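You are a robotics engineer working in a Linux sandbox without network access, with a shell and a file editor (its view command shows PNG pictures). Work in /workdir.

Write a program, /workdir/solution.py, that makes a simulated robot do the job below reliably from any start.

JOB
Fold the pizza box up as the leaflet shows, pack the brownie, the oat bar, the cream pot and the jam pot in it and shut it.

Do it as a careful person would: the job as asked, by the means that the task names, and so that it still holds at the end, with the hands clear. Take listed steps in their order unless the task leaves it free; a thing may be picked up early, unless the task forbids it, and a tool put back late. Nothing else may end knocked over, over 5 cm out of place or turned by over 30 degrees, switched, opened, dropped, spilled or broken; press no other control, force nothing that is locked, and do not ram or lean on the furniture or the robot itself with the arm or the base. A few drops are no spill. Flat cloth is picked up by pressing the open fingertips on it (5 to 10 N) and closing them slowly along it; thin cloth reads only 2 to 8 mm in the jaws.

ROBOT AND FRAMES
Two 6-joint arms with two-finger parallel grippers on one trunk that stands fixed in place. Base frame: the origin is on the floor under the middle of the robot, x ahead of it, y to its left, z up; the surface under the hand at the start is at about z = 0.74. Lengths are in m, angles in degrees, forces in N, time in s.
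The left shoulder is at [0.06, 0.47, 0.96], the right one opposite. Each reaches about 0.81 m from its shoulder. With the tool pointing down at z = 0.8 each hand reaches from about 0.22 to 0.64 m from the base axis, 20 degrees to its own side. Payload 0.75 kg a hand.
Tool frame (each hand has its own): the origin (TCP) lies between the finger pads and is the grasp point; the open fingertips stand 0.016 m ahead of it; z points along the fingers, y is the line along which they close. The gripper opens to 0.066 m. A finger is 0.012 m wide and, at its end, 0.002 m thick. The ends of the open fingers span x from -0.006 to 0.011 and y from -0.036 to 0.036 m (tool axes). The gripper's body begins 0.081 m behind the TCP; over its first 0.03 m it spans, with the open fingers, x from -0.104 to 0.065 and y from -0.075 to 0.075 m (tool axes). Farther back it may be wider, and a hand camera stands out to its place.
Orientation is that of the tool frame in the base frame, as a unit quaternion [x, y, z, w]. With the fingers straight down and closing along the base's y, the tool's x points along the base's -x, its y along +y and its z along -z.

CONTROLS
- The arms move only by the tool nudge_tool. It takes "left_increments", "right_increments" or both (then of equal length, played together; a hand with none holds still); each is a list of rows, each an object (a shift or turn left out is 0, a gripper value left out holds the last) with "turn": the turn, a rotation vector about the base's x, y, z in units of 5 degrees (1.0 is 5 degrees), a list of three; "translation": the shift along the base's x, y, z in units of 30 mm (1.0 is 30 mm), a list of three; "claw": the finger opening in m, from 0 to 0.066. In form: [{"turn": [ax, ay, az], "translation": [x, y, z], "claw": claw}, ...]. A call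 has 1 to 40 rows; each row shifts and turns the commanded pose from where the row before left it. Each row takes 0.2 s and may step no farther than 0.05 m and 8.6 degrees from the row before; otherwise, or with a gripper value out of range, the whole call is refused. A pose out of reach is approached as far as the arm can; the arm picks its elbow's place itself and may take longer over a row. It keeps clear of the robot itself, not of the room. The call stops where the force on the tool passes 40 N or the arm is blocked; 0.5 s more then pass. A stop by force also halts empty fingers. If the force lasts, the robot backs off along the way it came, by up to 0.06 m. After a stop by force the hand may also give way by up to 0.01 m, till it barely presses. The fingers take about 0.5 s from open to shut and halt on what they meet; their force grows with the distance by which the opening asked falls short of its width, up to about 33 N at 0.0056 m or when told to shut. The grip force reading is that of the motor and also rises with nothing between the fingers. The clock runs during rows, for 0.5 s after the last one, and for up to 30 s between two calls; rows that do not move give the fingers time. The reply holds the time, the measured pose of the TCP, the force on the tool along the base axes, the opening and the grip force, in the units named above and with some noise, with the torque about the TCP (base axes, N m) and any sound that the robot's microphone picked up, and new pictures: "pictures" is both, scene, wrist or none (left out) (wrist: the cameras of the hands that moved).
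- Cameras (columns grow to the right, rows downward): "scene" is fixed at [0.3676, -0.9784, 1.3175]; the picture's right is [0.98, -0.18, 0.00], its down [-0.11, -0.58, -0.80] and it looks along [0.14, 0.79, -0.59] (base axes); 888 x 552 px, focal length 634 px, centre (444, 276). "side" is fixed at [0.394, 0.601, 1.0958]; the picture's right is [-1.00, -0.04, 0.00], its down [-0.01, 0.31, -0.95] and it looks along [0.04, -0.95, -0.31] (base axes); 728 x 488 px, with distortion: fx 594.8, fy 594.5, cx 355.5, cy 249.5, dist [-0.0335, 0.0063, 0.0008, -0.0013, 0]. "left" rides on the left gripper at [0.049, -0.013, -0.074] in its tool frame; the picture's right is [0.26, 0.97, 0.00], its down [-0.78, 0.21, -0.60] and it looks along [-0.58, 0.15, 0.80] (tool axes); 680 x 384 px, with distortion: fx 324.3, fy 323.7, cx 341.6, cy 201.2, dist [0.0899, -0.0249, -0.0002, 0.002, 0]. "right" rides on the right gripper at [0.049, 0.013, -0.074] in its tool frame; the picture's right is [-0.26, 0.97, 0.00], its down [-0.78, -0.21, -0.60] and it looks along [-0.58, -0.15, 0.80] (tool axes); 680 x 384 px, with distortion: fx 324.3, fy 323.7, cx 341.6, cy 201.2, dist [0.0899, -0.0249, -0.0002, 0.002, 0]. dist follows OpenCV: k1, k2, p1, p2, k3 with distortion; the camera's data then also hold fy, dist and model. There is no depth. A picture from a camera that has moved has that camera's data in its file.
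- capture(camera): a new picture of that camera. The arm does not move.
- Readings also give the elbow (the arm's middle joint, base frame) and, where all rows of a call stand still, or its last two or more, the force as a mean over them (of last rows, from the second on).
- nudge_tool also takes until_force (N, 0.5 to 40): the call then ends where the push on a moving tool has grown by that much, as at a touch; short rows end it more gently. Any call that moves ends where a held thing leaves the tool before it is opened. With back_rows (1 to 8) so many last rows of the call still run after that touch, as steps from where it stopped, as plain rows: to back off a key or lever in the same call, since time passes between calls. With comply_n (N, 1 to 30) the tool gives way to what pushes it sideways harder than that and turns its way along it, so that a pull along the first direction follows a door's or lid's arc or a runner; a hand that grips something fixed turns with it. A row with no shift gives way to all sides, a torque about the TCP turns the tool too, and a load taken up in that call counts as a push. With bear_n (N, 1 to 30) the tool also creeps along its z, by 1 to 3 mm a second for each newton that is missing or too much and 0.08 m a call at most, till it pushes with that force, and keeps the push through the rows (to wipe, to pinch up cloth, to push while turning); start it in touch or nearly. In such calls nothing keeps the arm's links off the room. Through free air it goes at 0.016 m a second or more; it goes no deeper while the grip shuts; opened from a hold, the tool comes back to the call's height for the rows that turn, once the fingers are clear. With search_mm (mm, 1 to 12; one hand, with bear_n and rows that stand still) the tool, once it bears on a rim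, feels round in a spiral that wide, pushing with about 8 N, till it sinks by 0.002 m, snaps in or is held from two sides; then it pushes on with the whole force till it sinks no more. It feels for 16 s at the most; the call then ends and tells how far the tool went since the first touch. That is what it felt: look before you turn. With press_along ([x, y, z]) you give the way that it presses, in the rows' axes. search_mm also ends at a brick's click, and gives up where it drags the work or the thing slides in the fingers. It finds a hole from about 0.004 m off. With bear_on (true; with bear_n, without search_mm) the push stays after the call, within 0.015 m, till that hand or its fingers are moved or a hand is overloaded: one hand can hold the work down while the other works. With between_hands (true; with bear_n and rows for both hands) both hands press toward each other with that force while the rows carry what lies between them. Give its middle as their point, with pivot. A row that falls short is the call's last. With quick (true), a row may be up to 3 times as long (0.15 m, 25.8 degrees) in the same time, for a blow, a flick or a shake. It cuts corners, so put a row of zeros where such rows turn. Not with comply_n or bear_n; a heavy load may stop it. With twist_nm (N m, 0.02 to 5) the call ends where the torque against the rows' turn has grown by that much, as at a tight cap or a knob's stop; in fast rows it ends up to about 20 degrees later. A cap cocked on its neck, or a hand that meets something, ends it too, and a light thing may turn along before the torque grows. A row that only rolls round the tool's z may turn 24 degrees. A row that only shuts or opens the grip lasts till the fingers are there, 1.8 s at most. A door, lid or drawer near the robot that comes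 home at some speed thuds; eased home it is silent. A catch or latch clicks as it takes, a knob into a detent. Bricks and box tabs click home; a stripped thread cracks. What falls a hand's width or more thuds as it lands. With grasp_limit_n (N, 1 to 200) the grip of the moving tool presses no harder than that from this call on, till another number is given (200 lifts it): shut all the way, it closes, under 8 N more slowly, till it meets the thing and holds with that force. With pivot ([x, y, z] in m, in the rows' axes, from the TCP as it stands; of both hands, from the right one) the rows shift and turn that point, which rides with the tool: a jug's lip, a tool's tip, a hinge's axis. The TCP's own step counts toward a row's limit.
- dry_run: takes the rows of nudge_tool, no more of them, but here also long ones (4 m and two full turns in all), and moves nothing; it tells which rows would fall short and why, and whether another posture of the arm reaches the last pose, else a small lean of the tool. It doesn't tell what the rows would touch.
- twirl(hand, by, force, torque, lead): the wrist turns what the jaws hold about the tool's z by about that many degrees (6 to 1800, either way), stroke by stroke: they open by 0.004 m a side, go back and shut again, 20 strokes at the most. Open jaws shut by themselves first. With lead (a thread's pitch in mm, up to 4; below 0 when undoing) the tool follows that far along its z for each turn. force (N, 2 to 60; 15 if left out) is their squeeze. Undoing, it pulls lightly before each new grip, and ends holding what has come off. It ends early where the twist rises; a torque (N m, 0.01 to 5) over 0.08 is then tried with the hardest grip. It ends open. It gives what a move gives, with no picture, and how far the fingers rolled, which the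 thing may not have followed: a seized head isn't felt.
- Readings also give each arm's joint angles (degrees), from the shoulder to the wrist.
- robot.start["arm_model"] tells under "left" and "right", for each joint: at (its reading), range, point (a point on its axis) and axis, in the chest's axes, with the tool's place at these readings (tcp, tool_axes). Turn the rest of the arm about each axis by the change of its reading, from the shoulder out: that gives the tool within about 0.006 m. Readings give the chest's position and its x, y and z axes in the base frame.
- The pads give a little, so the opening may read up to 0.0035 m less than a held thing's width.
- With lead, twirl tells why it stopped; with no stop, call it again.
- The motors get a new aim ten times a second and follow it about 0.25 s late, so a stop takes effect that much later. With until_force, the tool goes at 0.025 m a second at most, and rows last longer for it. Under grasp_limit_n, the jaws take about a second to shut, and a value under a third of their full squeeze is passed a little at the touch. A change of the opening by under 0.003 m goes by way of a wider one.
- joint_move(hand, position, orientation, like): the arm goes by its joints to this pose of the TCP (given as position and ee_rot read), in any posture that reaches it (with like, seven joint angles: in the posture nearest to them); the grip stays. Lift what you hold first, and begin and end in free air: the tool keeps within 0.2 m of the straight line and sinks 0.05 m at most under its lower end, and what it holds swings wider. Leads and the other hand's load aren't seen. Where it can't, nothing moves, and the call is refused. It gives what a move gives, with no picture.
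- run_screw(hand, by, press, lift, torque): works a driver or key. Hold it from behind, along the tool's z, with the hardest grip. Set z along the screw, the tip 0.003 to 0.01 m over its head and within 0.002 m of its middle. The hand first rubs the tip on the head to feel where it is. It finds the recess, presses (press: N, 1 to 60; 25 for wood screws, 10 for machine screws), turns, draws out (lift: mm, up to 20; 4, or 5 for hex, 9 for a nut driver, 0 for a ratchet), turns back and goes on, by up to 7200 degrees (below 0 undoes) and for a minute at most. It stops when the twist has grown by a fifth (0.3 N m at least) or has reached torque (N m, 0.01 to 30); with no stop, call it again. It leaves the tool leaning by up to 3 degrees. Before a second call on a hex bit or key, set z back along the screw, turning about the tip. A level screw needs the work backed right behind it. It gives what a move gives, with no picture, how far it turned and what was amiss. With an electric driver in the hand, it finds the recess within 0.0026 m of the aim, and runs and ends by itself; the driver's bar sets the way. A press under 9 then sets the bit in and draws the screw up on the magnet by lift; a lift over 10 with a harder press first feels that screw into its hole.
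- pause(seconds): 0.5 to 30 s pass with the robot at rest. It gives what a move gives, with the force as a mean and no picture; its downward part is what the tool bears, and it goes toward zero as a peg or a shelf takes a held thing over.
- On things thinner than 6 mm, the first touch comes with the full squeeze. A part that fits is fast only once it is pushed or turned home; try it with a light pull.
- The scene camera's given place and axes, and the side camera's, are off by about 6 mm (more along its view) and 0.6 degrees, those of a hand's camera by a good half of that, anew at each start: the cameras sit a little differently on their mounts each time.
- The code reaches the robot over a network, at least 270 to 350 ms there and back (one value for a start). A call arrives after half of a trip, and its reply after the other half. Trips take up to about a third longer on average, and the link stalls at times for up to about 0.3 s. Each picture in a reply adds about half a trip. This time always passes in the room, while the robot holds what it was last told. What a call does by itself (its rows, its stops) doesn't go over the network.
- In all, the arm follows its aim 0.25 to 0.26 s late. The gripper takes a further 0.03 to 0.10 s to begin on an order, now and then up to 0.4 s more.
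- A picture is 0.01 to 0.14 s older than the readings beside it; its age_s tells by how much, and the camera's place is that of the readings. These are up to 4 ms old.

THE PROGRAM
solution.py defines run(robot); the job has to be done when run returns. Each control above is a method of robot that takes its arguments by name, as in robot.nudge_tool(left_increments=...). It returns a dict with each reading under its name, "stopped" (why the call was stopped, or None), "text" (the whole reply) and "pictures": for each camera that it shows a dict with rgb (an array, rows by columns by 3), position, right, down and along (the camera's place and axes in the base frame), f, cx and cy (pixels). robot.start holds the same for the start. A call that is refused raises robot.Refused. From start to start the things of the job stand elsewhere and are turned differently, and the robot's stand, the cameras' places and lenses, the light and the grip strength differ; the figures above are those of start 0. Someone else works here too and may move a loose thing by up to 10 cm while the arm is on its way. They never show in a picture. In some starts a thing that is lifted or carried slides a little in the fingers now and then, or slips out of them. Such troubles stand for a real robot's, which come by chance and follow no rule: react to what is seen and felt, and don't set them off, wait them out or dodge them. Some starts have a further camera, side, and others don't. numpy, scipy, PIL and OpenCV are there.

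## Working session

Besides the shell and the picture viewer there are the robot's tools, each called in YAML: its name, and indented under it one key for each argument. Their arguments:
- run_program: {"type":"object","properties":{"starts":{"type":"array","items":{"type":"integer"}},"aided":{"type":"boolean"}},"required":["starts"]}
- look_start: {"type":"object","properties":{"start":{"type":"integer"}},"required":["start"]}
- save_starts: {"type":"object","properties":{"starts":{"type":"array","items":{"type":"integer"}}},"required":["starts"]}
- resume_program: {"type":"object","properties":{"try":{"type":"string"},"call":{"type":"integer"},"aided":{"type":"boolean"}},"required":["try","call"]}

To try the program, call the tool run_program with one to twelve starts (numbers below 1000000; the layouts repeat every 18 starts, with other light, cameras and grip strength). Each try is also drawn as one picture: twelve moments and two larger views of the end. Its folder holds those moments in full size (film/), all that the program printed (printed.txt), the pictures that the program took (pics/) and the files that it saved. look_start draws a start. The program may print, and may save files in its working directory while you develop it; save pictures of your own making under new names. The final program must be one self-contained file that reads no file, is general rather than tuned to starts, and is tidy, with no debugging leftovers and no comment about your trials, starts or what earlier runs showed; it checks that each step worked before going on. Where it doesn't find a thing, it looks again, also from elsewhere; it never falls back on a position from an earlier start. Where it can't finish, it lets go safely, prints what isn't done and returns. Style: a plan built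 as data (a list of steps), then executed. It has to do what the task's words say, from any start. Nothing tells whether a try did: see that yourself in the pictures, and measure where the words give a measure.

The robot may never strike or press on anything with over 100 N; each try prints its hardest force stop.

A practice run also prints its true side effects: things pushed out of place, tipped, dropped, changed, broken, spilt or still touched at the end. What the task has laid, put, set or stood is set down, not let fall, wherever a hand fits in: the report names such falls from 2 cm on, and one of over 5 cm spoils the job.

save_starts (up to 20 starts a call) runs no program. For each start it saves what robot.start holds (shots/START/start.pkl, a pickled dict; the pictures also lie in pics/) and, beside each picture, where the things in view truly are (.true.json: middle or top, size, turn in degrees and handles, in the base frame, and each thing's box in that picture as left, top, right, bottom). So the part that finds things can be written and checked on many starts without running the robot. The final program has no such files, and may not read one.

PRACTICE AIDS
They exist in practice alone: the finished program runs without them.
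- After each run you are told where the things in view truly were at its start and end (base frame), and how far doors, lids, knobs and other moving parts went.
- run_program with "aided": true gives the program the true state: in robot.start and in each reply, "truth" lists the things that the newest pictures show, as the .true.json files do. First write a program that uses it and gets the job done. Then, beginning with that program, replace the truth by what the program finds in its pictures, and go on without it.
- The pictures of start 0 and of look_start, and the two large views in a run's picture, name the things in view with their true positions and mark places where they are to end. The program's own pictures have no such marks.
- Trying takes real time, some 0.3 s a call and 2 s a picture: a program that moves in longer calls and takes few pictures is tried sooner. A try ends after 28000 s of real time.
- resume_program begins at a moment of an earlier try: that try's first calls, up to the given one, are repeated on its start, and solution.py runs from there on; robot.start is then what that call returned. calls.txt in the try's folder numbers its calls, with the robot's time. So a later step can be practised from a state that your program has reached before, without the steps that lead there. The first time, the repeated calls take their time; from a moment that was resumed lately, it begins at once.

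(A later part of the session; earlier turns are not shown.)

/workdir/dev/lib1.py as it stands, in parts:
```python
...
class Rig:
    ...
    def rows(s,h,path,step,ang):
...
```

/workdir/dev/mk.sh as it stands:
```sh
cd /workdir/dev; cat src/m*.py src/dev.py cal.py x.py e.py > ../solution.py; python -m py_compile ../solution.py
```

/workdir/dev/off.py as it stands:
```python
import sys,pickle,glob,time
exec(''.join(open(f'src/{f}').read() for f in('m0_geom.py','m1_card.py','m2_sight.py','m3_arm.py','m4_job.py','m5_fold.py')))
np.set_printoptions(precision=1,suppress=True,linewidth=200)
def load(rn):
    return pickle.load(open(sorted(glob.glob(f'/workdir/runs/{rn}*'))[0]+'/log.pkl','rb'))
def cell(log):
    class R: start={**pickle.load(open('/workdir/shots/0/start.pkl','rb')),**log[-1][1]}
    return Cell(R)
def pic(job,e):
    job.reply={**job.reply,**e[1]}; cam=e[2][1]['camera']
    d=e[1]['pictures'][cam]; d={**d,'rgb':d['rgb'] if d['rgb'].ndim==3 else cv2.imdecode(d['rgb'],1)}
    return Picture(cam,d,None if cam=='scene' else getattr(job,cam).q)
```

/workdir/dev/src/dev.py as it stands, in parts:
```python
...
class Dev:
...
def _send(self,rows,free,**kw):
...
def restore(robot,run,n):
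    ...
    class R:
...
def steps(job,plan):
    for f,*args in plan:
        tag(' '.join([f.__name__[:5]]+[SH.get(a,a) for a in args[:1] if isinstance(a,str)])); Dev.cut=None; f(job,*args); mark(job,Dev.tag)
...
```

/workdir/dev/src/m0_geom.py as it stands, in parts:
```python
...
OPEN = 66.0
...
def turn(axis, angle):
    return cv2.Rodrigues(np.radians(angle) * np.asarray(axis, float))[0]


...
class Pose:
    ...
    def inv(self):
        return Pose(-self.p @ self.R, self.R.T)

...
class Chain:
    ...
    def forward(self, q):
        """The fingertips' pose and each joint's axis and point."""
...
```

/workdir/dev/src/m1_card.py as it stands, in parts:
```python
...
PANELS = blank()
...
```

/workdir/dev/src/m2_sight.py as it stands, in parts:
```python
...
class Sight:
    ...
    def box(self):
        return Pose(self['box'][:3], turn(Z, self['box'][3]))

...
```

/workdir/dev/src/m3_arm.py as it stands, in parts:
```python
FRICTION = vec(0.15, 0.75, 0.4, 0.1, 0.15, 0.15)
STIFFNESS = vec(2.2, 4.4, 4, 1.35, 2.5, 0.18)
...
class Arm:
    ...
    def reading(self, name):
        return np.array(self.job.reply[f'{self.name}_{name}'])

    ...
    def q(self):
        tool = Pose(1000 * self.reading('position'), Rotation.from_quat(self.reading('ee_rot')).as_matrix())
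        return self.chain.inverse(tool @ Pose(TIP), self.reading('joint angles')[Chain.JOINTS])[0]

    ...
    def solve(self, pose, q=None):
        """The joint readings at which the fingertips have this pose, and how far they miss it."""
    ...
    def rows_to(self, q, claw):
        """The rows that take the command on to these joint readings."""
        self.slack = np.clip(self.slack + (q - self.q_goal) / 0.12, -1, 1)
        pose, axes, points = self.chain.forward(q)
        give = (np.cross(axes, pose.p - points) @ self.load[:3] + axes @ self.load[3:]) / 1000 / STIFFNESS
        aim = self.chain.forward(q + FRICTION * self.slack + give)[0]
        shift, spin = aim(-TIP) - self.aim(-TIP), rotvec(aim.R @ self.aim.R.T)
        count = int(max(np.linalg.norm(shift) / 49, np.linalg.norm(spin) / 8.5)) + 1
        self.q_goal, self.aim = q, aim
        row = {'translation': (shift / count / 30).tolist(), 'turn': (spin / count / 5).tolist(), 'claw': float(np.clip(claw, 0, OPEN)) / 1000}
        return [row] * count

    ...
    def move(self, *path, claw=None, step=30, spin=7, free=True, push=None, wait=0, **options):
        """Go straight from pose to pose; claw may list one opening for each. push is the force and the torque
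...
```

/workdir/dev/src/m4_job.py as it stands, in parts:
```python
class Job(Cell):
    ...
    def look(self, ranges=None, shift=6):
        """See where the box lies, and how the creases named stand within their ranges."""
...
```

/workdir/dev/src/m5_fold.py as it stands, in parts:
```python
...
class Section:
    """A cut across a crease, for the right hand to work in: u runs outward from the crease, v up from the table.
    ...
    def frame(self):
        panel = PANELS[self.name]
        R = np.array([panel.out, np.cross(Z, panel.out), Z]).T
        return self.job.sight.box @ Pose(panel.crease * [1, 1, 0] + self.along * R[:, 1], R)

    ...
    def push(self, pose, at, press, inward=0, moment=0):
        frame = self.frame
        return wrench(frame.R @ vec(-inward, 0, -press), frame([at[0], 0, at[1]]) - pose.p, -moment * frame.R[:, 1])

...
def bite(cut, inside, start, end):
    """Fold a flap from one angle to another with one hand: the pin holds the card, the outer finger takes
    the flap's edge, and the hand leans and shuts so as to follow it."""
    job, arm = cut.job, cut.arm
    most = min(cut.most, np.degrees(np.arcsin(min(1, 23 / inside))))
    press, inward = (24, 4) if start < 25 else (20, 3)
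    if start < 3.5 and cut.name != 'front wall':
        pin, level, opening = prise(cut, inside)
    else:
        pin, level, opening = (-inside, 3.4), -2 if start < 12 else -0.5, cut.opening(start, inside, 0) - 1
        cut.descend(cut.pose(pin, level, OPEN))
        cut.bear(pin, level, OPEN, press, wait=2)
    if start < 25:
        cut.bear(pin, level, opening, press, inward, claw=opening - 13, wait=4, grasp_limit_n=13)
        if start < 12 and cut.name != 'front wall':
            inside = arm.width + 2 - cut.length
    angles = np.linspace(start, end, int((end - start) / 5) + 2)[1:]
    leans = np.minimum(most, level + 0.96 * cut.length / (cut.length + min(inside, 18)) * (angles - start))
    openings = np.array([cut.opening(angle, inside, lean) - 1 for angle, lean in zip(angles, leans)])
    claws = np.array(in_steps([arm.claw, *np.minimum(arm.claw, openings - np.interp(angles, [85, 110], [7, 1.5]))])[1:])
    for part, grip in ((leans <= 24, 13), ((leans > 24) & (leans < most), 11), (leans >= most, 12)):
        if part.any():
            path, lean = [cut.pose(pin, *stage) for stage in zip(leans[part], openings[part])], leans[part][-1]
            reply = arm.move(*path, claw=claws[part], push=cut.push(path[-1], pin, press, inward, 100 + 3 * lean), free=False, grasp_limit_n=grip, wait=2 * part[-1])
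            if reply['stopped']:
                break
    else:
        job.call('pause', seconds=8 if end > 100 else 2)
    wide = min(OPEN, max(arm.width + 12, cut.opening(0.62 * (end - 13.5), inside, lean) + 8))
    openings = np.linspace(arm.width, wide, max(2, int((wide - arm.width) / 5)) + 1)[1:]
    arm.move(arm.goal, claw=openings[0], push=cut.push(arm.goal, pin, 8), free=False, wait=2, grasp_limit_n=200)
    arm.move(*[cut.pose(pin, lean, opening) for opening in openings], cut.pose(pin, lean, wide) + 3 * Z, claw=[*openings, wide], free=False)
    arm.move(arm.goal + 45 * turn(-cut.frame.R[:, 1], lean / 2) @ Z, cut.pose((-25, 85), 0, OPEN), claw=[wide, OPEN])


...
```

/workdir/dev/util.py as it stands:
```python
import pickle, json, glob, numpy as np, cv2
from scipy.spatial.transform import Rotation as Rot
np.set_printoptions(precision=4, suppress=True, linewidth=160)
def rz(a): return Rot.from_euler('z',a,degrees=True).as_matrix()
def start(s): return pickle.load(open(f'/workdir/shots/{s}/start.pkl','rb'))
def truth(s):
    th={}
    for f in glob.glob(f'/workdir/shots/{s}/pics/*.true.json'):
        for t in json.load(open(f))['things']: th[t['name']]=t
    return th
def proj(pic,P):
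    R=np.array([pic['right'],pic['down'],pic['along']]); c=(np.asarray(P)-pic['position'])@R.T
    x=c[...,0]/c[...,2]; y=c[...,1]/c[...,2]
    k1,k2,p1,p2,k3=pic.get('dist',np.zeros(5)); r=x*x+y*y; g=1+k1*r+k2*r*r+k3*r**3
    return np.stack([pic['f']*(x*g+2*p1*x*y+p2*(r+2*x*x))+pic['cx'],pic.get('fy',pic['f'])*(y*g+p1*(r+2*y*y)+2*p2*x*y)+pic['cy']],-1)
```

```bash
cd /workdir/dev; cat > an2.py <<'E'
exec(open('off.py').read())
log=load(sys.argv[1]); job=cell(log); arm=job.right; lo,hi=int(sys.argv[2]),int(sys.argv[3]); q0=None; sg=np.zeros(6)
for e in log[:-1]:
    if not lo<=e[3]<=hi: continue
    job.reply={**job.reply,**e[1]}; q=arm.q
    if q0 is not None:
        d=q-q0; sg=np.where(abs(d)>.15,np.sign(d),sg)
        pose,axes,pts=arm.chain.forward(q); J=np.vstack([np.cross(axes,pose.p-pts).T/1000,axes.T])
        W=np.r_[arm.reading('wrist_force'),arm.reading('torque')]
        fr=np.linalg.solve(J.T,sg*FRICTION*STIFFNESS)
        print(e[3],e[2][0][:5],'dq',d,'F',W[:3],'T',W[3:]*1000,'tau',np.round(J.T@W,2),'corr',W[:3]+fr[:3])
    q0=q
E
python an2.py 050 73 90; python an2.py 049_start0 14 32
```

```text
74 nudge dq [-16.8  34.1 -43.    3.2  12.1 -18.1] F [-8.1 -3.3  2.2] T [-70. 130.  30.] tau [-0.1  0.8  2.8 -0.1  2.1 -0. ] corr [13.6  4.  -3. ]
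75 nudge dq [ 0.1  1.3 -0.9 -0.7 -0.1  0. ] F [-8.1 -3.3  2. ] T [-40. 180.  10.] tau [-0.1  1.   2.9 -0.   2.1  0. ] corr [13.8  4.1 -3.5]
76 nudge dq [ 0.   0.5 -0.1  0.5 -0.3 -0.2] F [-4.6 -0.6  3. ] T [-120.  180.   10.] tau [ 0.6 -0.3  1.1  0.2  1.2  0. ] corr [14.8  6.  -4. ]
77 nudge dq [-0.  -0.   0.2 -0.1 -0.6  0. ] F [ 4.4  0.7 20.4] T [-290. -630.  -30.] tau [ -0.5 -11.9  -7.   -0.6  -1.1   0.1] corr [ 3.6 -0.3 13.4]
78 nudge dq [ 0.8 -2.1  4.2 -1.8 -5.   1.8] F [13.1  3.9 16.3] T [ 90. 680. -50.] tau [ -0.5 -10.7  -8.6  -0.   -2.2  -0. ] corr [-7.3 -3.3 22.1]
79 nudge dq [-0.4  1.  -1.9  0.9  2.2 -0.7] F [ 1.1  0.3 22.6] T [ 30. 610.  20.] tau [ -0.  -11.2  -5.4   0.1   0.6  -0. ] corr [22.   7.5 16.8]
80 nudge dq [ 0.2 -0.6  1.2  0.  -0.6  0.2] F [13.2  4.8 16.1] T [  50.  670. -130.] tau [ -0.2 -10.6  -8.6   0.2  -2.2   0.1] corr [-7.4 -2.3 21.9]
81 nudge dq [ 0.4 -1.5  2.8 -1.  -3.3  0.9] F [14.6  3.3 16.2] T [100. 670. -80.] tau [ -1.1 -10.8  -9.   -0.2  -2.5   0. ] corr [-5.2 -3.7 22. ]
82 nudge dq [ 0.   0.4 -0.9 -0.2  1.   0.1] F [-5.7 -1.2 23.2] T [ 230.  490. -140.] tau [  0.3 -10.2  -3.2   0.5   1.7   0.1] corr [13.8  7.2 17.4]
83 nudge dq [-0.4  1.6 -2.9  1.   3.4 -0.9] F [-10.9  -2.3  23. ] T [ -70. -830.  -80.] tau [  0.8 -10.   -2.2   0.    1.9   0.1] corr [10.   5.  17.2]
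84 nudge dq [-0.1 -0.4  0.8  0.2 -0.7 -0.2] F [16.1  2.2 18.3] T [  0. 650. -20.] tau [ -1.8 -12.1  -9.7  -0.6  -2.6  -0. ] corr [-4.1 -6.2 24.1]
85 nudge dq [  6.2 -11.6  24.7 -26.8 -30.   26.9] F [12.7  1.7 16.5] T [ -90.  410. -180.] tau [ -1.7 -10.3  -9.1  -1.3  -2.2   0.1] corr [-2.3 -5.2 23.2]
86 nudge dq [  6.4  -1.7  13.9 -64.8  -3.8  67.9] F [ 7.5  1.3 21.6] T [180. 110.  30.] tau [ -0.8 -12.   -8.7  -1.7   1.9   0. ] corr [-3.8 -6.2 30.8]
87 pause dq [ 0.1  0.   0.   0.1  0.2 -0.1] F [ 7.7  1.2 23.8] T [210. 170.  20.] tau [ -0.8 -13.   -9.2  -1.8   2.1   0. ] corr [-4.2 -5.4 33. ]
88 nudge dq [-0.  -0.  -0.3 -0.1  0.3 -0.4] F [-5.9 -3.1 15.4] T [ 70. 390. 140.] tau [-0.2 -6.  -1.1 -0.3  1.3 -0.1] corr [-6.2 -2.  23.4]
89 nudge dq [-0.3 -0.2 -0.6  1.6 -0.2 -1.8] F [0.4 0.  2.6] T [-120. -100.  -80.] tau [-0.1 -1.4 -0.9 -0.2  0.4 -0. ] corr [ 2.3 -0.1 11.8]
90 nudge dq [-11.3   3.5 -36.4  88.   39.6 -90.7] F [-8.9 -2.4  1. ] T [-40. -90.   0.] tau [0.5 0.7 2.7 0.2 1.9 0. ] corr [11.8  5.3 -1.3]
15 nudge dq [  3.3  14.1  30.1  -6.8 -46.9 -71.7] F [0.9 0.5 3. ] T [-90. 110. -20.] tau [-0.1 -1.2 -0.9 -0.1 -0.1  0. ] corr [ 0.   0.7 -6.7]
16 nudge dq [ 0.4  1.2 -0.3 -1.4 -1.   1.6] F [-3.5 -3.8  3.4] T [-110.  110.  -30.] tau [-0.3 -0.1  1.8 -0.   1.3  0. ] corr [ 5.6  5.4 -6.2]
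17 nudge dq [-0.6  0.2 -0.   1.2  0.1 -1. ] F [-5.  -4.2  2.4] T [ 130. -130.   70.] tau [-0.   0.3  2.3  0.   1.2 -0. ] corr [ 5.5  3.5 -7. ]
18 nudge dq [ 0.4  0.8 -0.1 -0.3 -0.6 -0. ] F [-4.  -3.2  2.2] T [110. -90. -20.] tau [-0.   0.1  1.8  0.1  0.9  0. ] corr [ 5.1  5.8 -7.5]
19 nudge dq [ 0.3  0.   0.1 -0.8 -0.1  0.8] F [ 2.5  2.2 22.8] T [120. 900.   0.] tau [ 0.1 -9.  -5.3  0.1 -0.3 -0. ] corr [11.4 11.3 13. ]
20 nudge dq [-1.5  0.8 -1.6  5.   2.6 -5.7] F [ 0.2  1.  18. ] T [  10. -790.  180.] tau [ 0.4 -7.7 -4.3 -0.5 -0.7 -0.2] corr [12.   9.7 10.4]
21 nudge dq [ 0.5 -0.4  1.  -1.6 -1.5  2.6] F [10.9  5.  16.6] T [  40.  620. -150.] tau [-1.3 -8.5 -7.9 -0.3 -2.   0.1] corr [-0.7 -3.8 24.3]
22 nudge dq [-0.1  0.2 -0.5  0.1  0.7 -0.4] F [-8.  -1.3 29.2] T [-190. -950. -120.] tau [  1.4 -10.4  -2.9   0.    0.9   0.2] corr [ 2.5  8.7 21.5]
23 nudge dq [-0.9  0.4 -1.2  2.7  2.1 -3.1] F [-7.4 -2.6 25.7] T [-120. -910.   30.] tau [ 1.  -8.9 -2.1 -0.1  1.1  0. ] corr [ 4.5  6.1 18.2]
24 nudge dq [ 0.1 -0.2  0.4  0.4 -0.2 -0.2] F [ 4.3  5.9 22.1] T [-310. -560.  -40.] tau [  0.7 -10.3  -7.5  -0.2  -1.6   0. ] corr [-6.4 -4.2 29.7]
25 nudge dq [ 1.  -0.4  1.2 -2.9 -2.   2.9] F [ 4.5  5.4 18.5] T [-280. -450.  -50.] tau [ 0.5 -8.8 -6.7 -0.3 -1.6  0. ] corr [-7.1 -3.4 26.2]
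26 nudge dq [-0.2  0.1 -0.2 -0.2  0.1 -0.2] F [-12.3  -1.   21.9] T [ -70. -680.  120.] tau [ 2.8 -6.7 -0.   0.5  1.6 -0.1] corr [-12.3  -2.3  29.5]
27 nudge dq [ -9.2   8.5 -16.6  18.6  26.9 -20.7] F [-12.8  -3.9  29.7] T [-110. -650.  160.] tau [ 2.  -9.2  0.3  0.8  4.3 -0.1] corr [ 1.8  4.  22.9]
28 nudge dq [ -5.6  12.5 -17.9   7.7  24.3  -4.8] F [-16.2  -6.3  31.3] T [ 130. -170.  -30.] tau [ 1.8 -8.7  2.2  1.4  6.9  0. ] corr [ 2.1  1.7 23.8]
29 pause dq [-0.   0.1 -0.1 -0.   0.1  0. ] F [-15.   -4.8  31. ] T [ 80. -70.  40.] tau [ 2.1 -8.8  1.8  1.6  6.7  0. ] corr [ 3.3  3.2 23.5]
30 nudge dq [-0.1  0.1 -0.1  0.4  0.4  0.6] F [6.9 2.6 3.2] T [ -30. -350.  -20.] tau [-0.8 -3.  -3.2  0.3 -1.1 -0. ] corr [25.3 10.7 -4.2]
31 nudge dq [ 0.7 -1.   0.9 -0.8 -0.3  0.7] F [-0.9  0.1 -1.4] T [  40. -180.  -70.] tau [ 0.2  0.5  0.2 -0.  -0.2  0. ] corr [-19.   -8.    5.9]
32 nudge dq [ 12.4 -29.1  28.  -22.8 -34.4  20.2] F [ 6.1  4.6 -2.1] T [-90. 140.  10.] tau [-0.  -0.  -2.4 -0.1 -1.5 -0. ] corr [-7.2 -4.9  1.9]
```

```bash
cd /workdir/dev; python - <<'E'
import re
p='src/m3_arm.py'; s=open(p).read()
s=s.replace("""        pose, axes, points = self.chain.forward(q)
        give =""","""        if self.load[2] < -10:
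            self.slack[1] = max(self.slack[1], 0.2)
        pose, axes, points = self.chain.forward(q)
        give =""")
open(p,'w').write(s)
p='src/m5_fold.py'; s=open(p).read()
s=s.replace("claw=opening - 13, wait=4, grasp_limit_n=13)","claw=opening - 13, wait=3, grasp_limit_n=11)")
s=s.replace("((leans <= 24, 13), ((leans > 24) & (leans < most), 11), (leans >= most, 12))","((leans <= 24, 11), ((leans > 24) & (leans < most), 10), (leans >= most, 12))")
s=s.replace("""    arm.move(arm.goal, claw=openings[0], push=cut.push(arm.goal, pin, 8), free=False, wait=2, grasp_limit_n=200)
    arm.move(*[cut.pose(pin, lean, opening) for opening in openings], cut.pose(pin, lean, wide) + 3 * Z, claw=[*openings, wide], free=False)
    arm.move(arm.goal + 45 * turn(-cut.frame.R[:, 1], lean / 2) @ Z, cut.pose((-25, 85), 0, OPEN), claw=[wide, OPEN])
""","""    path = [arm.goal] * 3 + [cut.pose(pin, lean, opening) for opening in openings] + [cut.pose(pin, lean, wide) + 3 * Z]
    arm.move(*path, claw=[arm.claw] * 3 + [*openings, wide], push=cut.push(arm.goal, pin, 7), free=False, grasp_limit_n=6)
    arm.move(arm.goal + 45 * turn(-cut.frame.R[:, 1], lean / 2) @ Z, cut.pose((-25, 85), 0, OPEN), claw=[wide, OPEN], grasp_limit_n=200)
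""")
open(p,'w').write(s)
E
cat > e.py <<'E'
def main(robot):
    job=restore(robot,'049_start0',70); Dev.loud=True; Dev.show=('left side',)
    steps(job,[(fold,'left side',85,148)])
E
sh mk.sh
```

```text
(no output)
```

resume_program:
  try: "049_start0"
  call: 70
  aided: true

```text
start 0: the program ran to its end; ended at 272 s after 62 calls; force stops 0; side effects: none; picture: runs/051_start0/film.png
truly, at the start (base frame, m): pizza box middle [0.462, -0.25, 0.741], turned 169.0 degrees; brownie middle [0.557, 0.09, 0.757], turned -98.0 degrees; pizza box inside top [0.462, -0.252, 0.743], turned 169.0 degrees; oat bar middle [0.535, 0.0, 0.755], turned -15.0 degrees; cream pot middle [0.449, 0.113, 0.755], turned -102.0 degrees; jam pot middle [0.431, 0.025, 0.755], turned -102.0 degrees; pizza box right side middle [0.356, -0.23, 0.741], turned to 0.0 degrees (shut 90.0, open 0.0); pizza box right front ear middle [0.378, -0.116, 0.741], turned to -0.0 degrees (shut 90.0, open 0.0); pizza box front wall middle [0.484, -0.139, 0.741], turned to -0.0 degrees (shut 90.0, open 0.0); pizza box wall top middle [0.488, -0.114, 0.741], turned to 0.0 degrees (shut 90.0, open 0.0); pizza box right back ear middle [0.335, -0.34, 0.741], turned to 0.0 degrees (shut 90.0, open 0.0); pizza box back wall middle [0.441, -0.361, 0.741], turned to -0.0 degrees (shut 90.0, open 0.0); pizza box inner wall middle [0.493, -0.09, 0.741], turned to 0.0 degrees (shut 90.0, open 0.0); snack tray middle [0.494, 0.057, 0.742], turned -102.0 degrees; pizza box left side middle [0.569, -0.27, 0.741], turned to 0.0 degrees (shut 90.0, open 0.0); pizza box left front ear middle [0.59, -0.157, 0.741], turned to -0.0 degrees (shut 90.0, open 0.0)
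truly, at the end (base frame, m): pizza box middle [0.385, -0.276, 0.741], turned 172.0 degrees; brownie middle [0.557, 0.09, 0.757], turned -98.0 degrees; pizza box inside top [0.384, -0.278, 0.743], turned 172.0 degrees; oat bar middle [0.535, 0.0, 0.755], turned -15.0 degrees; cream pot middle [0.449, 0.113, 0.755], turned -102.0 degrees; jam pot middle [0.431, 0.025, 0.755], turned -102.0 degrees; pizza box left side middle [0.472, -0.289, 0.763], turned to 85.8 degrees (shut 90.0, open 0.0); pizza box left front ear middle [0.492, -0.176, 0.763], turned to -7.7 degrees (shut 90.0, open 0.0); pizza box left back ear middle [0.458, -0.401, 0.763], turned to -7.7 degrees (shut 90.0, open 0.0); pizza box front wall middle [0.401, -0.164, 0.742], turned to 0.5 degrees (shut 90.0, open 0.0); pizza box back wall middle [0.368, -0.389, 0.741], turned to 0.0 degrees (shut 90.0, open 0.0); pizza box wall top middle [0.405, -0.14, 0.742], turned to -0.1 degrees (shut 90.0, open 0.0); pizza box right side middle [0.299, -0.264, 0.763], turned to 89.0 degrees (shut 90.0, open 0.0); pizza box inner wall middle [0.408, -0.116, 0.742], turned to -0.0 degrees (shut 90.0, open 0.0); pizza box right front ear middle [0.305, -0.15, 0.763], turned to -23.3 degrees (shut 90.0, open 0.0); pizza box right back ear middle [0.273, -0.372, 0.763], turned to -23.3 degrees (shut 90.0, open 0.0)
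truly, parts that move: pizza box right side turns from 90 (shut) to 0 (open) degrees: 0 at the start, 0 to 89.5 on the way, 89 at the end; pizza box right front ear turns from 90 (shut) to 0 (open) degrees: -0 at the start, -23.4 to -0 on the way, -23.3 at the end; pizza box front wall turns from 90 (shut) to 0 (open) degrees: -0 at the start, -0 to 0.6 on the way, 0.5 at the end; pizza box wall top turns from 90 (shut) to 0 (open) degrees: 0 at the start, -0.1 to 0 on the way, -0.1 at the end; pizza box right back ear turns from 90 (shut) to 0 (open) degrees: 0 at the start, -23.4 to 0 on the way, -23.3 at the end; pizza box back wall turns from 90 (shut) to 0 (open) degrees: -0 at the start, -0 to 0.3 on the way, 0 at the end; pizza box inner wall turns from 90 (shut) to 0 (open) degrees: 0 at the start, 0 to 0 on the way, -0 at the end; pizza box left side turns from 90 (shut) to 0 (open) degrees: 0 at the start, 0 to 144.2 on the way, 85.8 at the end
5.9 g=0   LS=0.3
81 fold LS r in[-17.3   3.2] out[41.8  0.7] F=[16. 20.] w=59.2 g=7   LS=0.5
82 fold LS r in[-17.3   3.5] out[41.9  2.9] F=[14. 22.] w=59.2 g=7   LS=3.2
83 fold LS r in[-18.4   3.3] out[44.1  2.7] F=[-4. 21.] w=62.5 g=0   LS=1.3
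84 fold LS r in[-18.1   3.4] out[44.4  0.5] F=[-7. 22.] w=62.5 g=0   LS=1.3
85 fold LS r in[-17.9   3.4] out[40.9  0.7] F=[18. 22.] w=58.8 g=9   LS=1.4
86 fold LS r in[-19.2   3.7] out[33.4 23.6] F=[13. 22.] w=56.2 g=9   LS=33.8
87 fold LS r in[-19.4   5.5] out[18.4 38.2] F=[10. 19.] w=50.0 g=8   LS=59.5
89 fold LS r in[-17.3   5.2] out[26.9 43.5] F=[1. 1.] w=58.5 g=0   LS=27.7
  see 92 fold LS  LS=27/28 LFE=0/0 LBE=-1/0 box=[ 424. -275.  170.] e=[0.6 0. ] t=177
95 fold LS r in[-23.5   3.7] out[42.   2.9] F=[-2.  3.] w=65.5 g=0   LS=27.7
96 fold LS r in[-23.2   3.1] out[42.3  2.5] F=[ 7. 24.] w=65.5 g=0   LS=27.7
97 fold LS r in[-22.5   4.2] out[23.9 23.6] F=[11. 18.] w=50.3 g=8   LS=63.3
98 fold LS r in[-20.5   5.5] out[ 2.9 24.3] F=[ 2. 18.] w=30.0 g=12   LS=77.5
99 fold LS r in[-23.7   5.3] out[ 2.2 29.2] F=[13. 26.] w=35.2 g=10   LS=70.1
101 fold LS r in[-22.6   5.3] out[23.  46.4] F=[-0.  1.] w=61.4 g=0   LS=41.0
  see 104 fold LS  LS=41/41 LFE=0/0 LBE=-0/0 box=[ 399. -275.  171.] e=[ 0.4 -0.7] t=207
111 fold LS r in[-29.5   3.4] out[36.4  2.4] F=[2. 6.] w=65.9 g=0   LS=41.0
112 fold LS r in[-29.4   3. ] out[36.5  2.4] F=[ 4. 27.] w=65.9 g=0   LS=41.0
113 fold LS r in[-29.3   3.5] out[ 9.6 19.8] F=[ 4. 24.] w=42.2 g=0   LS=88.4
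114 fold LS r in[-30.5   4.7] out[-2.6 28. ] F=[ 8. 18.] w=36.3 g=0   LS=107.3
115 fold LS r in[-30.2   5. ] out[-15.1  18.6] F=[ 9. 18.] w=20.4 g=0   LS=131.8
117 fold LS r in[-29.3   5. ] out[19.1 48.5] F=[-2.  3.] w=65.1 g=0   LS=78.5
  see 120 fold LS  LS=78/78 LFE=-0/-0 LBE=-0/0 box=[ 397. -276.  171.] e=[ 0.6 -0.1] t=242
123 fold LS r in[-46.9   3.7] out[19.   3.1] F=[3. 3.] w=65.9 g=0   LS=78.5
124 fold LS r in[-46.7   3.1] out[18.8  2.8] F=[ 6. 26.] w=65.5 g=0   LS=78.5
125 fold LS r in[-48.6   3.9] out[-10.4  19. ] F=[ 6. 14.] w=41.1 g=0   LS=118.1
126 fold LS r in[-48.5   4.1] out[-15.5  21.6] F=[ 6. 19.] w=37.4 g=0   LS=127.0
127 fold LS r in[-47.2   4.8] out[-24.2  18.2] F=[ 6. 17.] w=26.6 g=5   LS=141.7
129 fold LS r in[-47.4   4.6] out[ 9.8 37.5] F=[-3. -0.] w=65.9 g=0   LS=85.8
  see 132 fold LS  LS=85/86 LFE=-9/-8 LBE=-8/-8 box=[ 385. -277.  172.] e=[-0.3 -1.3] t=271
MARK 132 fold LS t=271
END LBE=-8 LFE=-8 LS=86 RBE=-23 RFE=-23 RS=89 box=[ 385. -276.  741.] 172.0 tilt=0
```

```bash
cd /workdir/dev; python - <<'E'
p='src/dev.py'; s=open(p).read()
s=s.replace("""F={(self.reading('wrist_force')@Dev.cut.frame.R)[::2].round()}\"""","""F={(self.reading('wrist_force')@Dev.cut.frame.R).round()} slid={self.job.sight.box.inv()(np.array(Dev.th['pizza box']['centre'])*1000)@PANELS[Dev.cut.name].out:.0f} q4={self.q[3]:.0f},{self.q[4]:.0f}\"""")
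s=s.replace("""    loud=Dev.loud and not free
""","""    loud=Dev.loud and not free
    if loud and Dev.split and len(rows)>Dev.split:
        for i in range(0,len(rows),Dev.split):
            rep=_send(self,rows[i:i+Dev.split],free,**kw)
            if rep['stopped']: break
        return rep
""").replace("show=()","show=(); split=0")
open(p,'w').write(s)
E
cat > e.py <<'E'
def main(robot):
    job=restore(robot,'051_start0',92); Dev.loud=True; Dev.show=('left side',); Dev.split=2
    cut=Section(job,'left side'); bite(cut,23.3,27.5,130); job.look({'left side':(-2,110)},10)
E
sh mk.sh
```

```text
(no output)
```

resume_program:
  try: "051_start0"
  call: 92
  aided: true

```text
start 0: the program ran to its end; ended at 225 s after 27 calls; force stops 0; side effects: none; picture: runs/052_start0/film.png
truly, at the start (base frame, m): pizza box middle [0.462, -0.25, 0.741], turned 169.0 degrees; brownie middle [0.557, 0.09, 0.757], turned -98.0 degrees; pizza box inside top [0.462, -0.252, 0.743], turned 169.0 degrees; oat bar middle [0.535, 0.0, 0.755], turned -15.0 degrees; cream pot middle [0.449, 0.113, 0.755], turned -102.0 degrees; jam pot middle [0.431, 0.025, 0.755], turned -102.0 degrees; pizza box right side middle [0.356, -0.23, 0.741], turned to 0.0 degrees (shut 90.0, open 0.0); pizza box right front ear middle [0.378, -0.116, 0.741], turned to -0.0 degrees (shut 90.0, open 0.0); pizza box front wall middle [0.484, -0.139, 0.741], turned to -0.0 degrees (shut 90.0, open 0.0); pizza box wall top middle [0.488, -0.114, 0.741], turned to 0.0 degrees (shut 90.0, open 0.0); pizza box right back ear middle [0.335, -0.34, 0.741], turned to 0.0 degrees (shut 90.0, open 0.0); pizza box back wall middle [0.441, -0.361, 0.741], turned to -0.0 degrees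 (shut 90.0, open 0.0); pizza box inner wall middle [0.493, -0.09, 0.741], turned to 0.0 degrees (shut 90.0, open 0.0); snack tray middle [0.494, 0.057, 0.742], turned -102.0 degrees; pizza box left side middle [0.569, -0.27, 0.741], turned to 0.0 degrees (shut 90.0, open 0.0); pizza box left front ear middle [0.59, -0.157, 0.741], turned to -0.0 degrees (shut 90.0, open 0.0)
truly, at the end (base frame, m): pizza box middle [0.399, -0.274, 0.741], turned 170.0 degrees; brownie middle [0.557, 0.09, 0.757], turned -98.0 degrees; pizza box inside top [0.399, -0.275, 0.743], turned 170.0 degrees; oat bar middle [0.535, 0.0, 0.755], turned -15.0 degrees; cream pot middle [0.449, 0.113, 0.755], turned -102.0 degrees; jam pot middle [0.431, 0.025, 0.755], turned -102.0 degrees; pizza box left side middle [0.5, -0.291, 0.756], turned to 42.6 degrees (shut 90.0, open 0.0); pizza box left front ear middle [0.519, -0.177, 0.756], turned to 0.4 degrees (shut 90.0, open 0.0); pizza box left back ear middle [0.481, -0.402, 0.756], turned to 0.4 degrees (shut 90.0, open 0.0); pizza box front wall middle [0.418, -0.162, 0.742], turned to 0.9 degrees (shut 90.0, open 0.0); pizza box back wall middle [0.38, -0.385, 0.741], turned to 0.0 degrees (shut 90.0, open 0.0); pizza box wall top middle [0.422, -0.137, 0.742], turned to -0.1 degrees (shut 90.0, open 0.0); pizza box inner wall middle [0.426, -0.113, 0.743], turned to -0.0 degrees (shut 90.0, open 0.0); pizza box right side middle [0.314, -0.259, 0.763], turned to 89.1 degrees (shut 90.0, open 0.0); pizza box left lid wing middle [0.459, -0.511, 0.742], turned to 0.0 degrees (shut 90.0, open 0.0); pizza box right front ear middle [0.322, -0.146, 0.763], turned to -23.4 degrees (shut 90.0, open 0.0)
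truly, parts that move: pizza box right side turns from 90 (shut) to 0 (open) degrees: 0 at the start, 0 to 89.5 on the way, 89.1 at the end; pizza box right front ear turns from 90 (shut) to 0 (open) degrees: -0 at the start, -23.4 to -0 on the way, -23.4 at the end; pizza box front wall turns from 90 (shut) to 0 (open) degrees: -0 at the start, -0 to 1.1 on the way, 0.9 at the end; pizza box wall top turns from 90 (shut) to 0 (open) degrees: 0 at the start, -0.1 to 0 on the way, -0.1 at the end; pizza box right back ear turns from 90 (shut) to 0 (open) degrees: 0 at the start, -23.4 to 0 on the way, -23.4 at the end; pizza box back wall turns from 90 (shut) to 0 (open) degrees: -0 at the start, -0 to 0.2 on the way, 0 at the end; pizza box inner wall turns from 90 (shut) to 0 (open) degrees: 0 at the start, 0 to 0 on the way, -0 at the end; pizza box left side turns from 90 (shut) to 0 (open) degrees: 0 at the start, 0 to 83.9 on the way, 42.6 at the end
95  r in[-24.3   3.5] out[41.2  2.9] F=[2. 1. 2.] slid=-1 q4=-1,56 w=65.5 g=0   LS=27.7
96  r in[-24.3   3.1] out[41.2  2.7] F=[ 6.  4. 19.] slid=-1 q4=-1,55 w=65.5 g=0   LS=27.7
97  r in[-24.1   3. ] out[41.   2.8] F=[ 8.  4. 26.] slid=-1 q4=-1,55 w=65.1 g=0   LS=27.6
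98  r in[-24.4   3.4] out[34.   9.6] F=[11.  6. 20.] slid=-1 q4=-6,46 w=58.8 g=9   LS=36.6
99  r in[-24.4   3.6] out[30.3 16.5] F=[ 8.  4. 19.] slid=-1 q4=-14,38 w=56.2 g=10   LS=48.5
100  r in[-23.   4.] out[25.1 21.3] F=[12.  6. 18.] slid=-2 q4=-26,31 w=51.1 g=8   LS=58.8
101  r in[-22.    3.9] out[22.3 22.5] F=[13.  6. 17.] slid=-4 q4=-33,28 w=48.1 g=6   LS=61.5
102  r in[-22.3   4.2] out[17.  26.3] F=[12.  7. 17.] slid=-4 q4=-54,25 w=45.1 g=7   LS=71.3
103  r in[-22.5   4.7] out[ 9.8 28.3] F=[ 9.  4. 16.] slid=-5 q4=-79,25 w=40.0 g=5   LS=83.9
104  r in[-21.9   4.8] out[ 5.6 27.3] F=[ 8.  3. 20.] slid=-21 q4=-89,27 w=35.5 g=0   LS=68.9
105  r in[-21.6   5.3] out[ 4.5 28.9] F=[ 9.  2. 19.] slid=-21 q4=-96,29 w=35.2 g=8   LS=69.9
106  r in[-22.1   5.6] out[ 3.6 29.1] F=[10.  1. 24.] slid=-22 q4=-97,30 w=34.8 g=10   LS=70.4
107  r in[-22.8   5.3] out[ 2.7 28.9] F=[12.  2. 24.] slid=-23 q4=-98,30 w=34.8 g=10   LS=70.6
108  r in[-22.9   5.2] out[ 2.5 29. ] F=[12.  2. 24.] slid=-23 q4=-99,30 w=34.8 g=10   LS=70.8
109  r in[-23.4   5.3] out[ 2.  29.1] F=[13.  2. 25.] slid=-23 q4=-99,30 w=34.8 g=10   LS=71.0
110  r in[-23.6   5.3] out[ 1.8 29.1] F=[13.  3. 27.] slid=-23 q4=-99,30 w=34.8 g=10   LS=71.0
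112  r in[-24.8   5.4] out[ 0.6 29.2] F=[ 5. -2. 20.] slid=-25 q4=-99,31 w=34.8 g=7   LS=71.0
113  r in[-22.4   5.6] out[ 7.3 32.4] F=[-2. -2.  3.] slid=-23 q4=-96,29 w=40.0 g=0   LS=46.9
114  r in[-22.8   5.2] out[14.4 39.2] F=[-5. -3.  7.] slid=-24 q4=-95,29 w=50.3 g=0   LS=43.3
115  r in[-22.6   4.9] out[22.6 46. ] F=[-4. -3.  8.] slid=-24 q4=-94,29 w=61.1 g=0   LS=42.9
116  r in[-22.5   5. ] out[22.8 46.1] F=[-2. -0.  4.] slid=-24 q4=-93,29 w=61.1 g=0   LS=42.6
  see 119   LS=42/43 box=[ 400. -274.  171.] e=[ 0.5 -0.4] t=224
END FW=1 LS=43 RBE=-23 RFE=-23 RS=89 box=[ 399. -274.  741.] 170.0 tilt=0
```

```bash
cd /workdir/dev; python v.py 52 3 600 100:r 102-105:r 110:r; python an2.py 052 96 106 | cut -c1-120
```

```text
97 nudge dq [ 0.  -0.1  0.2 -0.1 -0.2  0.1] F [ 8.4  3.  26.1] T [  40. 1110.  -50.] tau [ -0.2 -13.7  -8.7   0.1  -0.8 
98 nudge dq [ 1.8 -3.7  6.9 -5.  -8.2  5.2] F [11.7  3.7 20.2] T [  10.  600. -130.] tau [ -0.6 -11.9  -9.4  -0.4  -2.3 
99 nudge dq [ 1.9 -3.3  6.9 -7.9 -9.   8.1] F [ 8.4  2.2 19.1] T [240. 160. -30.] tau [ -0.6 -11.1  -8.4  -0.7  -2.3   0
100 nudge dq [  1.9  -2.2   5.6 -11.4  -7.   11.5] F [13.1  3.4 17.5] T [ -70.  150. -100.] tau [ -0.9 -11.  -10.   -1.3
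101 nudge dq [ 0.9 -0.7  2.5 -7.4 -2.8  7.8] F [13.8  3.7 17. ] T [ -50.  260. -180.] tau [ -1.  -10.8 -10.1  -1.3  -2.5
102 nudge dq [  2.3  -1.    4.7 -20.8  -3.   22.2] F [12.8  4.7 17.3] T [ -10.   70. -140.] tau [ -0.4 -10.9 -10.2  -1.6
103 nudge dq [  2.4  -0.2   4.5 -24.7   0.5  26.3] F [10.   2.5 16.5] T [170. -40. -10.] tau [-0.7 -9.9 -8.5 -1.6  0.7  
104 nudge dq [  1.1   0.4   1.9 -10.2   2.1  10.4] F [ 8.6  1.2 19.8] T [ -60.   10. -130.] tau [ -1.2 -10.8  -8.2  -1.6
105 nudge dq [ 0.9  0.3  1.3 -7.3  2.1  8. ] F [ 9.5  0.4 19.2] T [140.  80. 110.] tau [ -1.5 -10.6  -8.2  -1.7   2.5  -
106 nudge dq [ 0.2 -0.   0.3 -0.8  0.4  0.8] F [10.  -0.5 24.1] T [ 70.  40. 290.] tau [ -1.8 -12.8  -9.3  -2.2   3.2  -
```

View /workdir/dev/a.png

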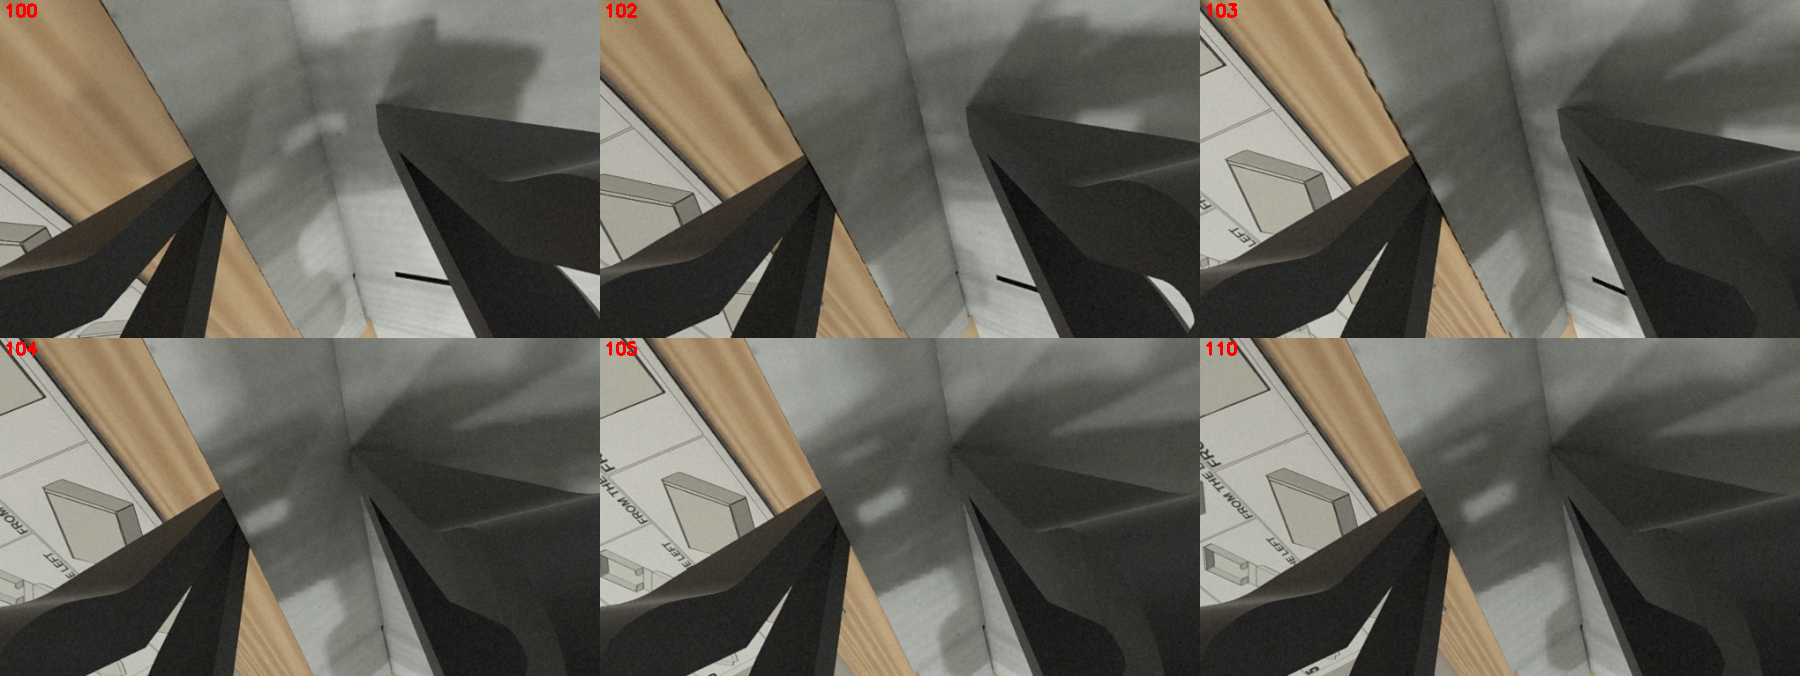

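```bash
cd /workdir/dev; python - <<'E'
p='src/m5_fold.py'; s=open(p).read()
s=s.replace("((leans <= 24, 11), ((leans > 24) & (leans < most), 10), (leans >= most, 12))","((leans <= 10, 10), ((leans > 10) & (leans <= 24), 7), ((leans > 24) & (leans < most), 4), (leans >= most, 7))")
s=s.replace("push=cut.push(arm.goal, pin, 7), free=False, grasp_limit_n=6)","push=cut.push(arm.goal, pin, 15), free=False, grasp_limit_n=5)")
s=s.replace("path = [arm.goal] * 3 + [cut.pose(pin, lean, opening) for opening in openings] + [cut.pose(pin, lean, wide) + 3 * Z]","path = [arm.goal] * 3 + [cut.pose(pin, lean, opening) for opening in openings]")
s=s.replace("claw=[arm.claw] * 3 + [*openings, wide], push","claw=[arm.claw] * 3 + [*openings], push")
s=s.replace("arm.move(arm.goal + 45 * turn(-cut.frame.R[:, 1], lean / 2) @ Z, cut.pose((-25, 85), 0, OPEN), claw=[wide, OPEN], grasp","arm.move(arm.goal, arm.goal + 3 * Z, arm.goal + 45 * turn(-cut.frame.R[:, 1], lean / 2) @ Z, cut.pose((-25, 85), 0, OPEN), claw=[wide] * 3 + [OPEN], grasp")
s=s.replace("press, inward = (24, 4) if start < 25 else (20, 3)","press, inward = (24, 4) if start < 38 else (21, 3)")
open(p,'w').write(s)
E
cat > e.py <<'E'
def main(robot):
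    job=restore(robot,'049_start0',70); Dev.loud=True; Dev.show=('left side',)
    steps(job,[(fold,'left side',85,150)])
E
sh mk.sh
```

```text
(no output)
```

resume_program:
  try: "049_start0"
  call: 70
  aided: true

```text
start 0: the program ran to its end; ended at 276 s after 69 calls; force stops 1, the hardest at 40 N; side effects: none; picture: runs/053_start0/film.png
truly, at the start (base frame, m): pizza box middle [0.462, -0.25, 0.741], turned 169.0 degrees; brownie middle [0.557, 0.09, 0.757], turned -98.0 degrees; pizza box inside top [0.462, -0.252, 0.743], turned 169.0 degrees; oat bar middle [0.535, 0.0, 0.755], turned -15.0 degrees; cream pot middle [0.449, 0.113, 0.755], turned -102.0 degrees; jam pot middle [0.431, 0.025, 0.755], turned -102.0 degrees; pizza box right side middle [0.356, -0.23, 0.741], turned to 0.0 degrees (shut 90.0, open 0.0); pizza box right front ear middle [0.378, -0.116, 0.741], turned to -0.0 degrees (shut 90.0, open 0.0); pizza box front wall middle [0.484, -0.139, 0.741], turned to -0.0 degrees (shut 90.0, open 0.0); pizza box wall top middle [0.488, -0.114, 0.741], turned to 0.0 degrees (shut 90.0, open 0.0); pizza box right back ear middle [0.335, -0.34, 0.741], turned to 0.0 degrees (shut 90.0, open 0.0); pizza box back wall middle [0.441, -0.361, 0.741], turned to -0.0 degrees (shut 90.0, open 0.0); pizza box inner wall middle [0.493, -0.09, 0.741], turned to 0.0 degrees (shut 90.0, open 0.0); snack tray middle [0.494, 0.057, 0.742], turned -102.0 degrees; pizza box left side middle [0.569, -0.27, 0.741], turned to 0.0 degrees (shut 90.0, open 0.0); pizza box left front ear middle [0.59, -0.157, 0.741], turned to -0.0 degrees (shut 90.0, open 0.0)
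truly, at the end (base frame, m): pizza box middle [0.367, -0.278, 0.741], turned 175.0 degrees; brownie middle [0.557, 0.09, 0.757], turned -98.0 degrees; pizza box inside top [0.367, -0.279, 0.743], turned 175.0 degrees; oat bar middle [0.535, 0.0, 0.755], turned -15.0 degrees; cream pot middle [0.449, 0.113, 0.755], turned -102.0 degrees; jam pot middle [0.431, 0.025, 0.755], turned -102.0 degrees; pizza box left side middle [0.455, -0.285, 0.763], turned to 86.1 degrees (shut 90.0, open 0.0); pizza box left front ear middle [0.469, -0.171, 0.763], turned to -8.3 degrees (shut 90.0, open 0.0); pizza box left back ear middle [0.449, -0.397, 0.763], turned to -8.3 degrees (shut 90.0, open 0.0); pizza box front wall middle [0.377, -0.165, 0.742], turned to 0.5 degrees (shut 90.0, open 0.0); pizza box back wall middle [0.357, -0.39, 0.742], turned to 0.0 degrees (shut 90.0, open 0.0); pizza box wall top middle [0.379, -0.14, 0.742], turned to -0.1 degrees (shut 90.0, open 0.0); pizza box right side middle [0.281, -0.27, 0.763], turned to 89.0 degrees (shut 90.0, open 0.0); pizza box inner wall middle [0.381, -0.116, 0.742], turned to -0.0 degrees (shut 90.0, open 0.0); pizza box right front ear middle [0.28, -0.156, 0.763], turned to -23.3 degrees (shut 90.0, open 0.0); pizza box right back ear middle [0.261, -0.379, 0.763], turned to -23.3 degrees (shut 90.0, open 0.0)
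truly, parts that move: pizza box right side turns from 90 (shut) to 0 (open) degrees: 0 at the start, 0 to 89.5 on the way, 89 at the end; pizza box right front ear turns from 90 (shut) to 0 (open) degrees: -0 at the start, -23.4 to -0 on the way, -23.3 at the end; pizza box front wall turns from 90 (shut) to 0 (open) degrees: -0 at the start, -0 to 0.7 on the way, 0.5 at the end; pizza box wall top turns from 90 (shut) to 0 (open) degrees: 0 at the start, -0.1 to 0 on the way, -0.1 at the end; pizza box right back ear turns from 90 (shut) to 0 (open) degrees: 0 at the start, -23.4 to 0 on the way, -23.3 at the end; pizza box back wall turns from 90 (shut) to 0 (open) degrees: -0 at the start, -0 to 0.3 on the way, 0 at the end; pizza box inner wall turns from 90 (shut) to 0 (open) degrees: 0 at the start, 0 to 0 on the way, -0 at the end; pizza box left side turns from 90 (shut) to 0 (open) degrees: 0 at the start, 0 to 144.2 on the way, 86.1 at the end
12.7] F=[11.  5. 22.] slid=-1 q4=-9,42 w=57.0 g=10   LS=44.0
103 fold LS r in[-24.7   3.8] out[22.2 23.1] F=[13.  7. 21.] slid=-1 q4=-32,27 w=50.7 g=5   LS=66.3
104 fold LS r in[-26.    5.2] out[ 2.6 28. ] F=[ 5.  3. 21.] slid=-2 q4=-90,26 w=36.6 g=0   LS=100.7
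105 fold LS r in[-25.5   5.4] out[-13.4  16.2] F=[-0. -1.  3.] slid=-4 q4=-101,29 w=16.3 g=2 stopped in row 11 (right hand): the held thing left the tool; the commanded pose  LS=129.8
106 fold LS r in[-25.2   4.6] out[20.2 44.9] F=[-10.  -6.  22.] slid=-15 q4=-94,28 w=60.7 g=0   LS=69.3
  see 109 fold LS  LS=69/69 LFE=-1/-1 LBE=-2/-1 box=[ 405. -278.  172.] e=[ 0.9 -0.5] t=208
112 fold LS r in[-45.4   4.6] out[20.5  4.1] F=[-5. -4.  3.] slid=-1 q4=-1,50 w=65.9 g=0   LS=69.2
113 fold LS r in[-45.    3.3] out[20.9  2.9] F=[ 2.  0. 23.] slid=-1 q4=-2,50 w=65.9 g=0   LS=69.2
114 fold LS r in[-45.2   3.2] out[ 0.2 10.3] F=[ 7.  3. 22.] slid=-1 q4=-11,38 w=45.9 g=1   LS=94.0
115 fold LS r in[-45.1   3.5] out[-6.7 19.1] F=[ 9.  7. 18.] slid=-1 q4=-38,25 w=41.4 g=0   LS=111.5
116 fold LS r in[-44.9   3.9] out[-8.8 23.6] F=[11.  8. 16.] slid=-1 q4=-60,22 w=41.1 g=0   LS=115.3
117 fold LS r in[-45.9   4.2] out[-21.6  18.5] F=[11.  3. 20.] slid=-3 q4=-70,23 w=28.1 g=6   LS=141.3
119 fold LS r in[-47.6   4.1] out[ 9.2 36.8] F=[-9. -4. 15.] slid=-7 q4=-62,23 w=65.5 g=0   LS=85.2
  see 122 fold LS  LS=85/85 LFE=-2/-6 LBE=-6/-6 box=[ 399. -278.  172.] e=[ 0.5 -0.2] t=240
126 fold LS r in[-46.5   4.5] out[19.4  4.1] F=[ 0. -1.  3.] slid=-1 q4=-1,49 w=65.9 g=0   LS=85.2
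127 fold LS r in[-46.8   3. ] out[19.1  2.8] F=[ 6.  3. 26.] slid=-1 q4=-1,49 w=65.9 g=0   LS=85.2
128 fold LS r in[-48.5   3.2] out[-3.2 10.4] F=[ 8.  5. 21.] slid=-1 q4=-10,36 w=45.9 g=4   LS=103.9
129 fold LS r in[-48.3   3.4] out[-12.5  17.7] F=[ 6.  4. 18.] slid=-1 q4=-38,24 w=38.5 g=0   LS=126.9
130 fold LS r in[-48.6   4.1] out[-18.   20.6] F=[ 8.  5. 18.] slid=-2 q4=-63,22 w=34.8 g=0   LS=133.0
131 fold LS r in[-48.5   4.1] out[-23.4  19. ] F=[ 9.  4. 20.] slid=-2 q4=-73,22 w=29.2 g=5   LS=142.3
133 fold LS r in[-47.9   5.5] out[-17.4  23.7] F=[ 1. -1.  2.] slid=-11 q4=-72,22 w=35.5 g=1 stopped in row 5 (right hand): the force on the tool passed its limit at 40 N (t  LS=112.5
  see 136 fold LS  LS=85/86 LFE=-1/-8 LBE=-9/-8 box=[ 367. -278.  175.] e=[ 0.4 -0.4] t=271
  see 139 fold LS  LFE=-1/-8 box=[ 367. -278.  175.] e=[ 0.4 -0.3] t=274
MARK 139 fold LS t=274
END LBE=-8 LFE=-8 LS=86 RBE=-23 RFE=-23 RS=89 box=[ 367. -278.  741.] 175.0 tilt=0
```

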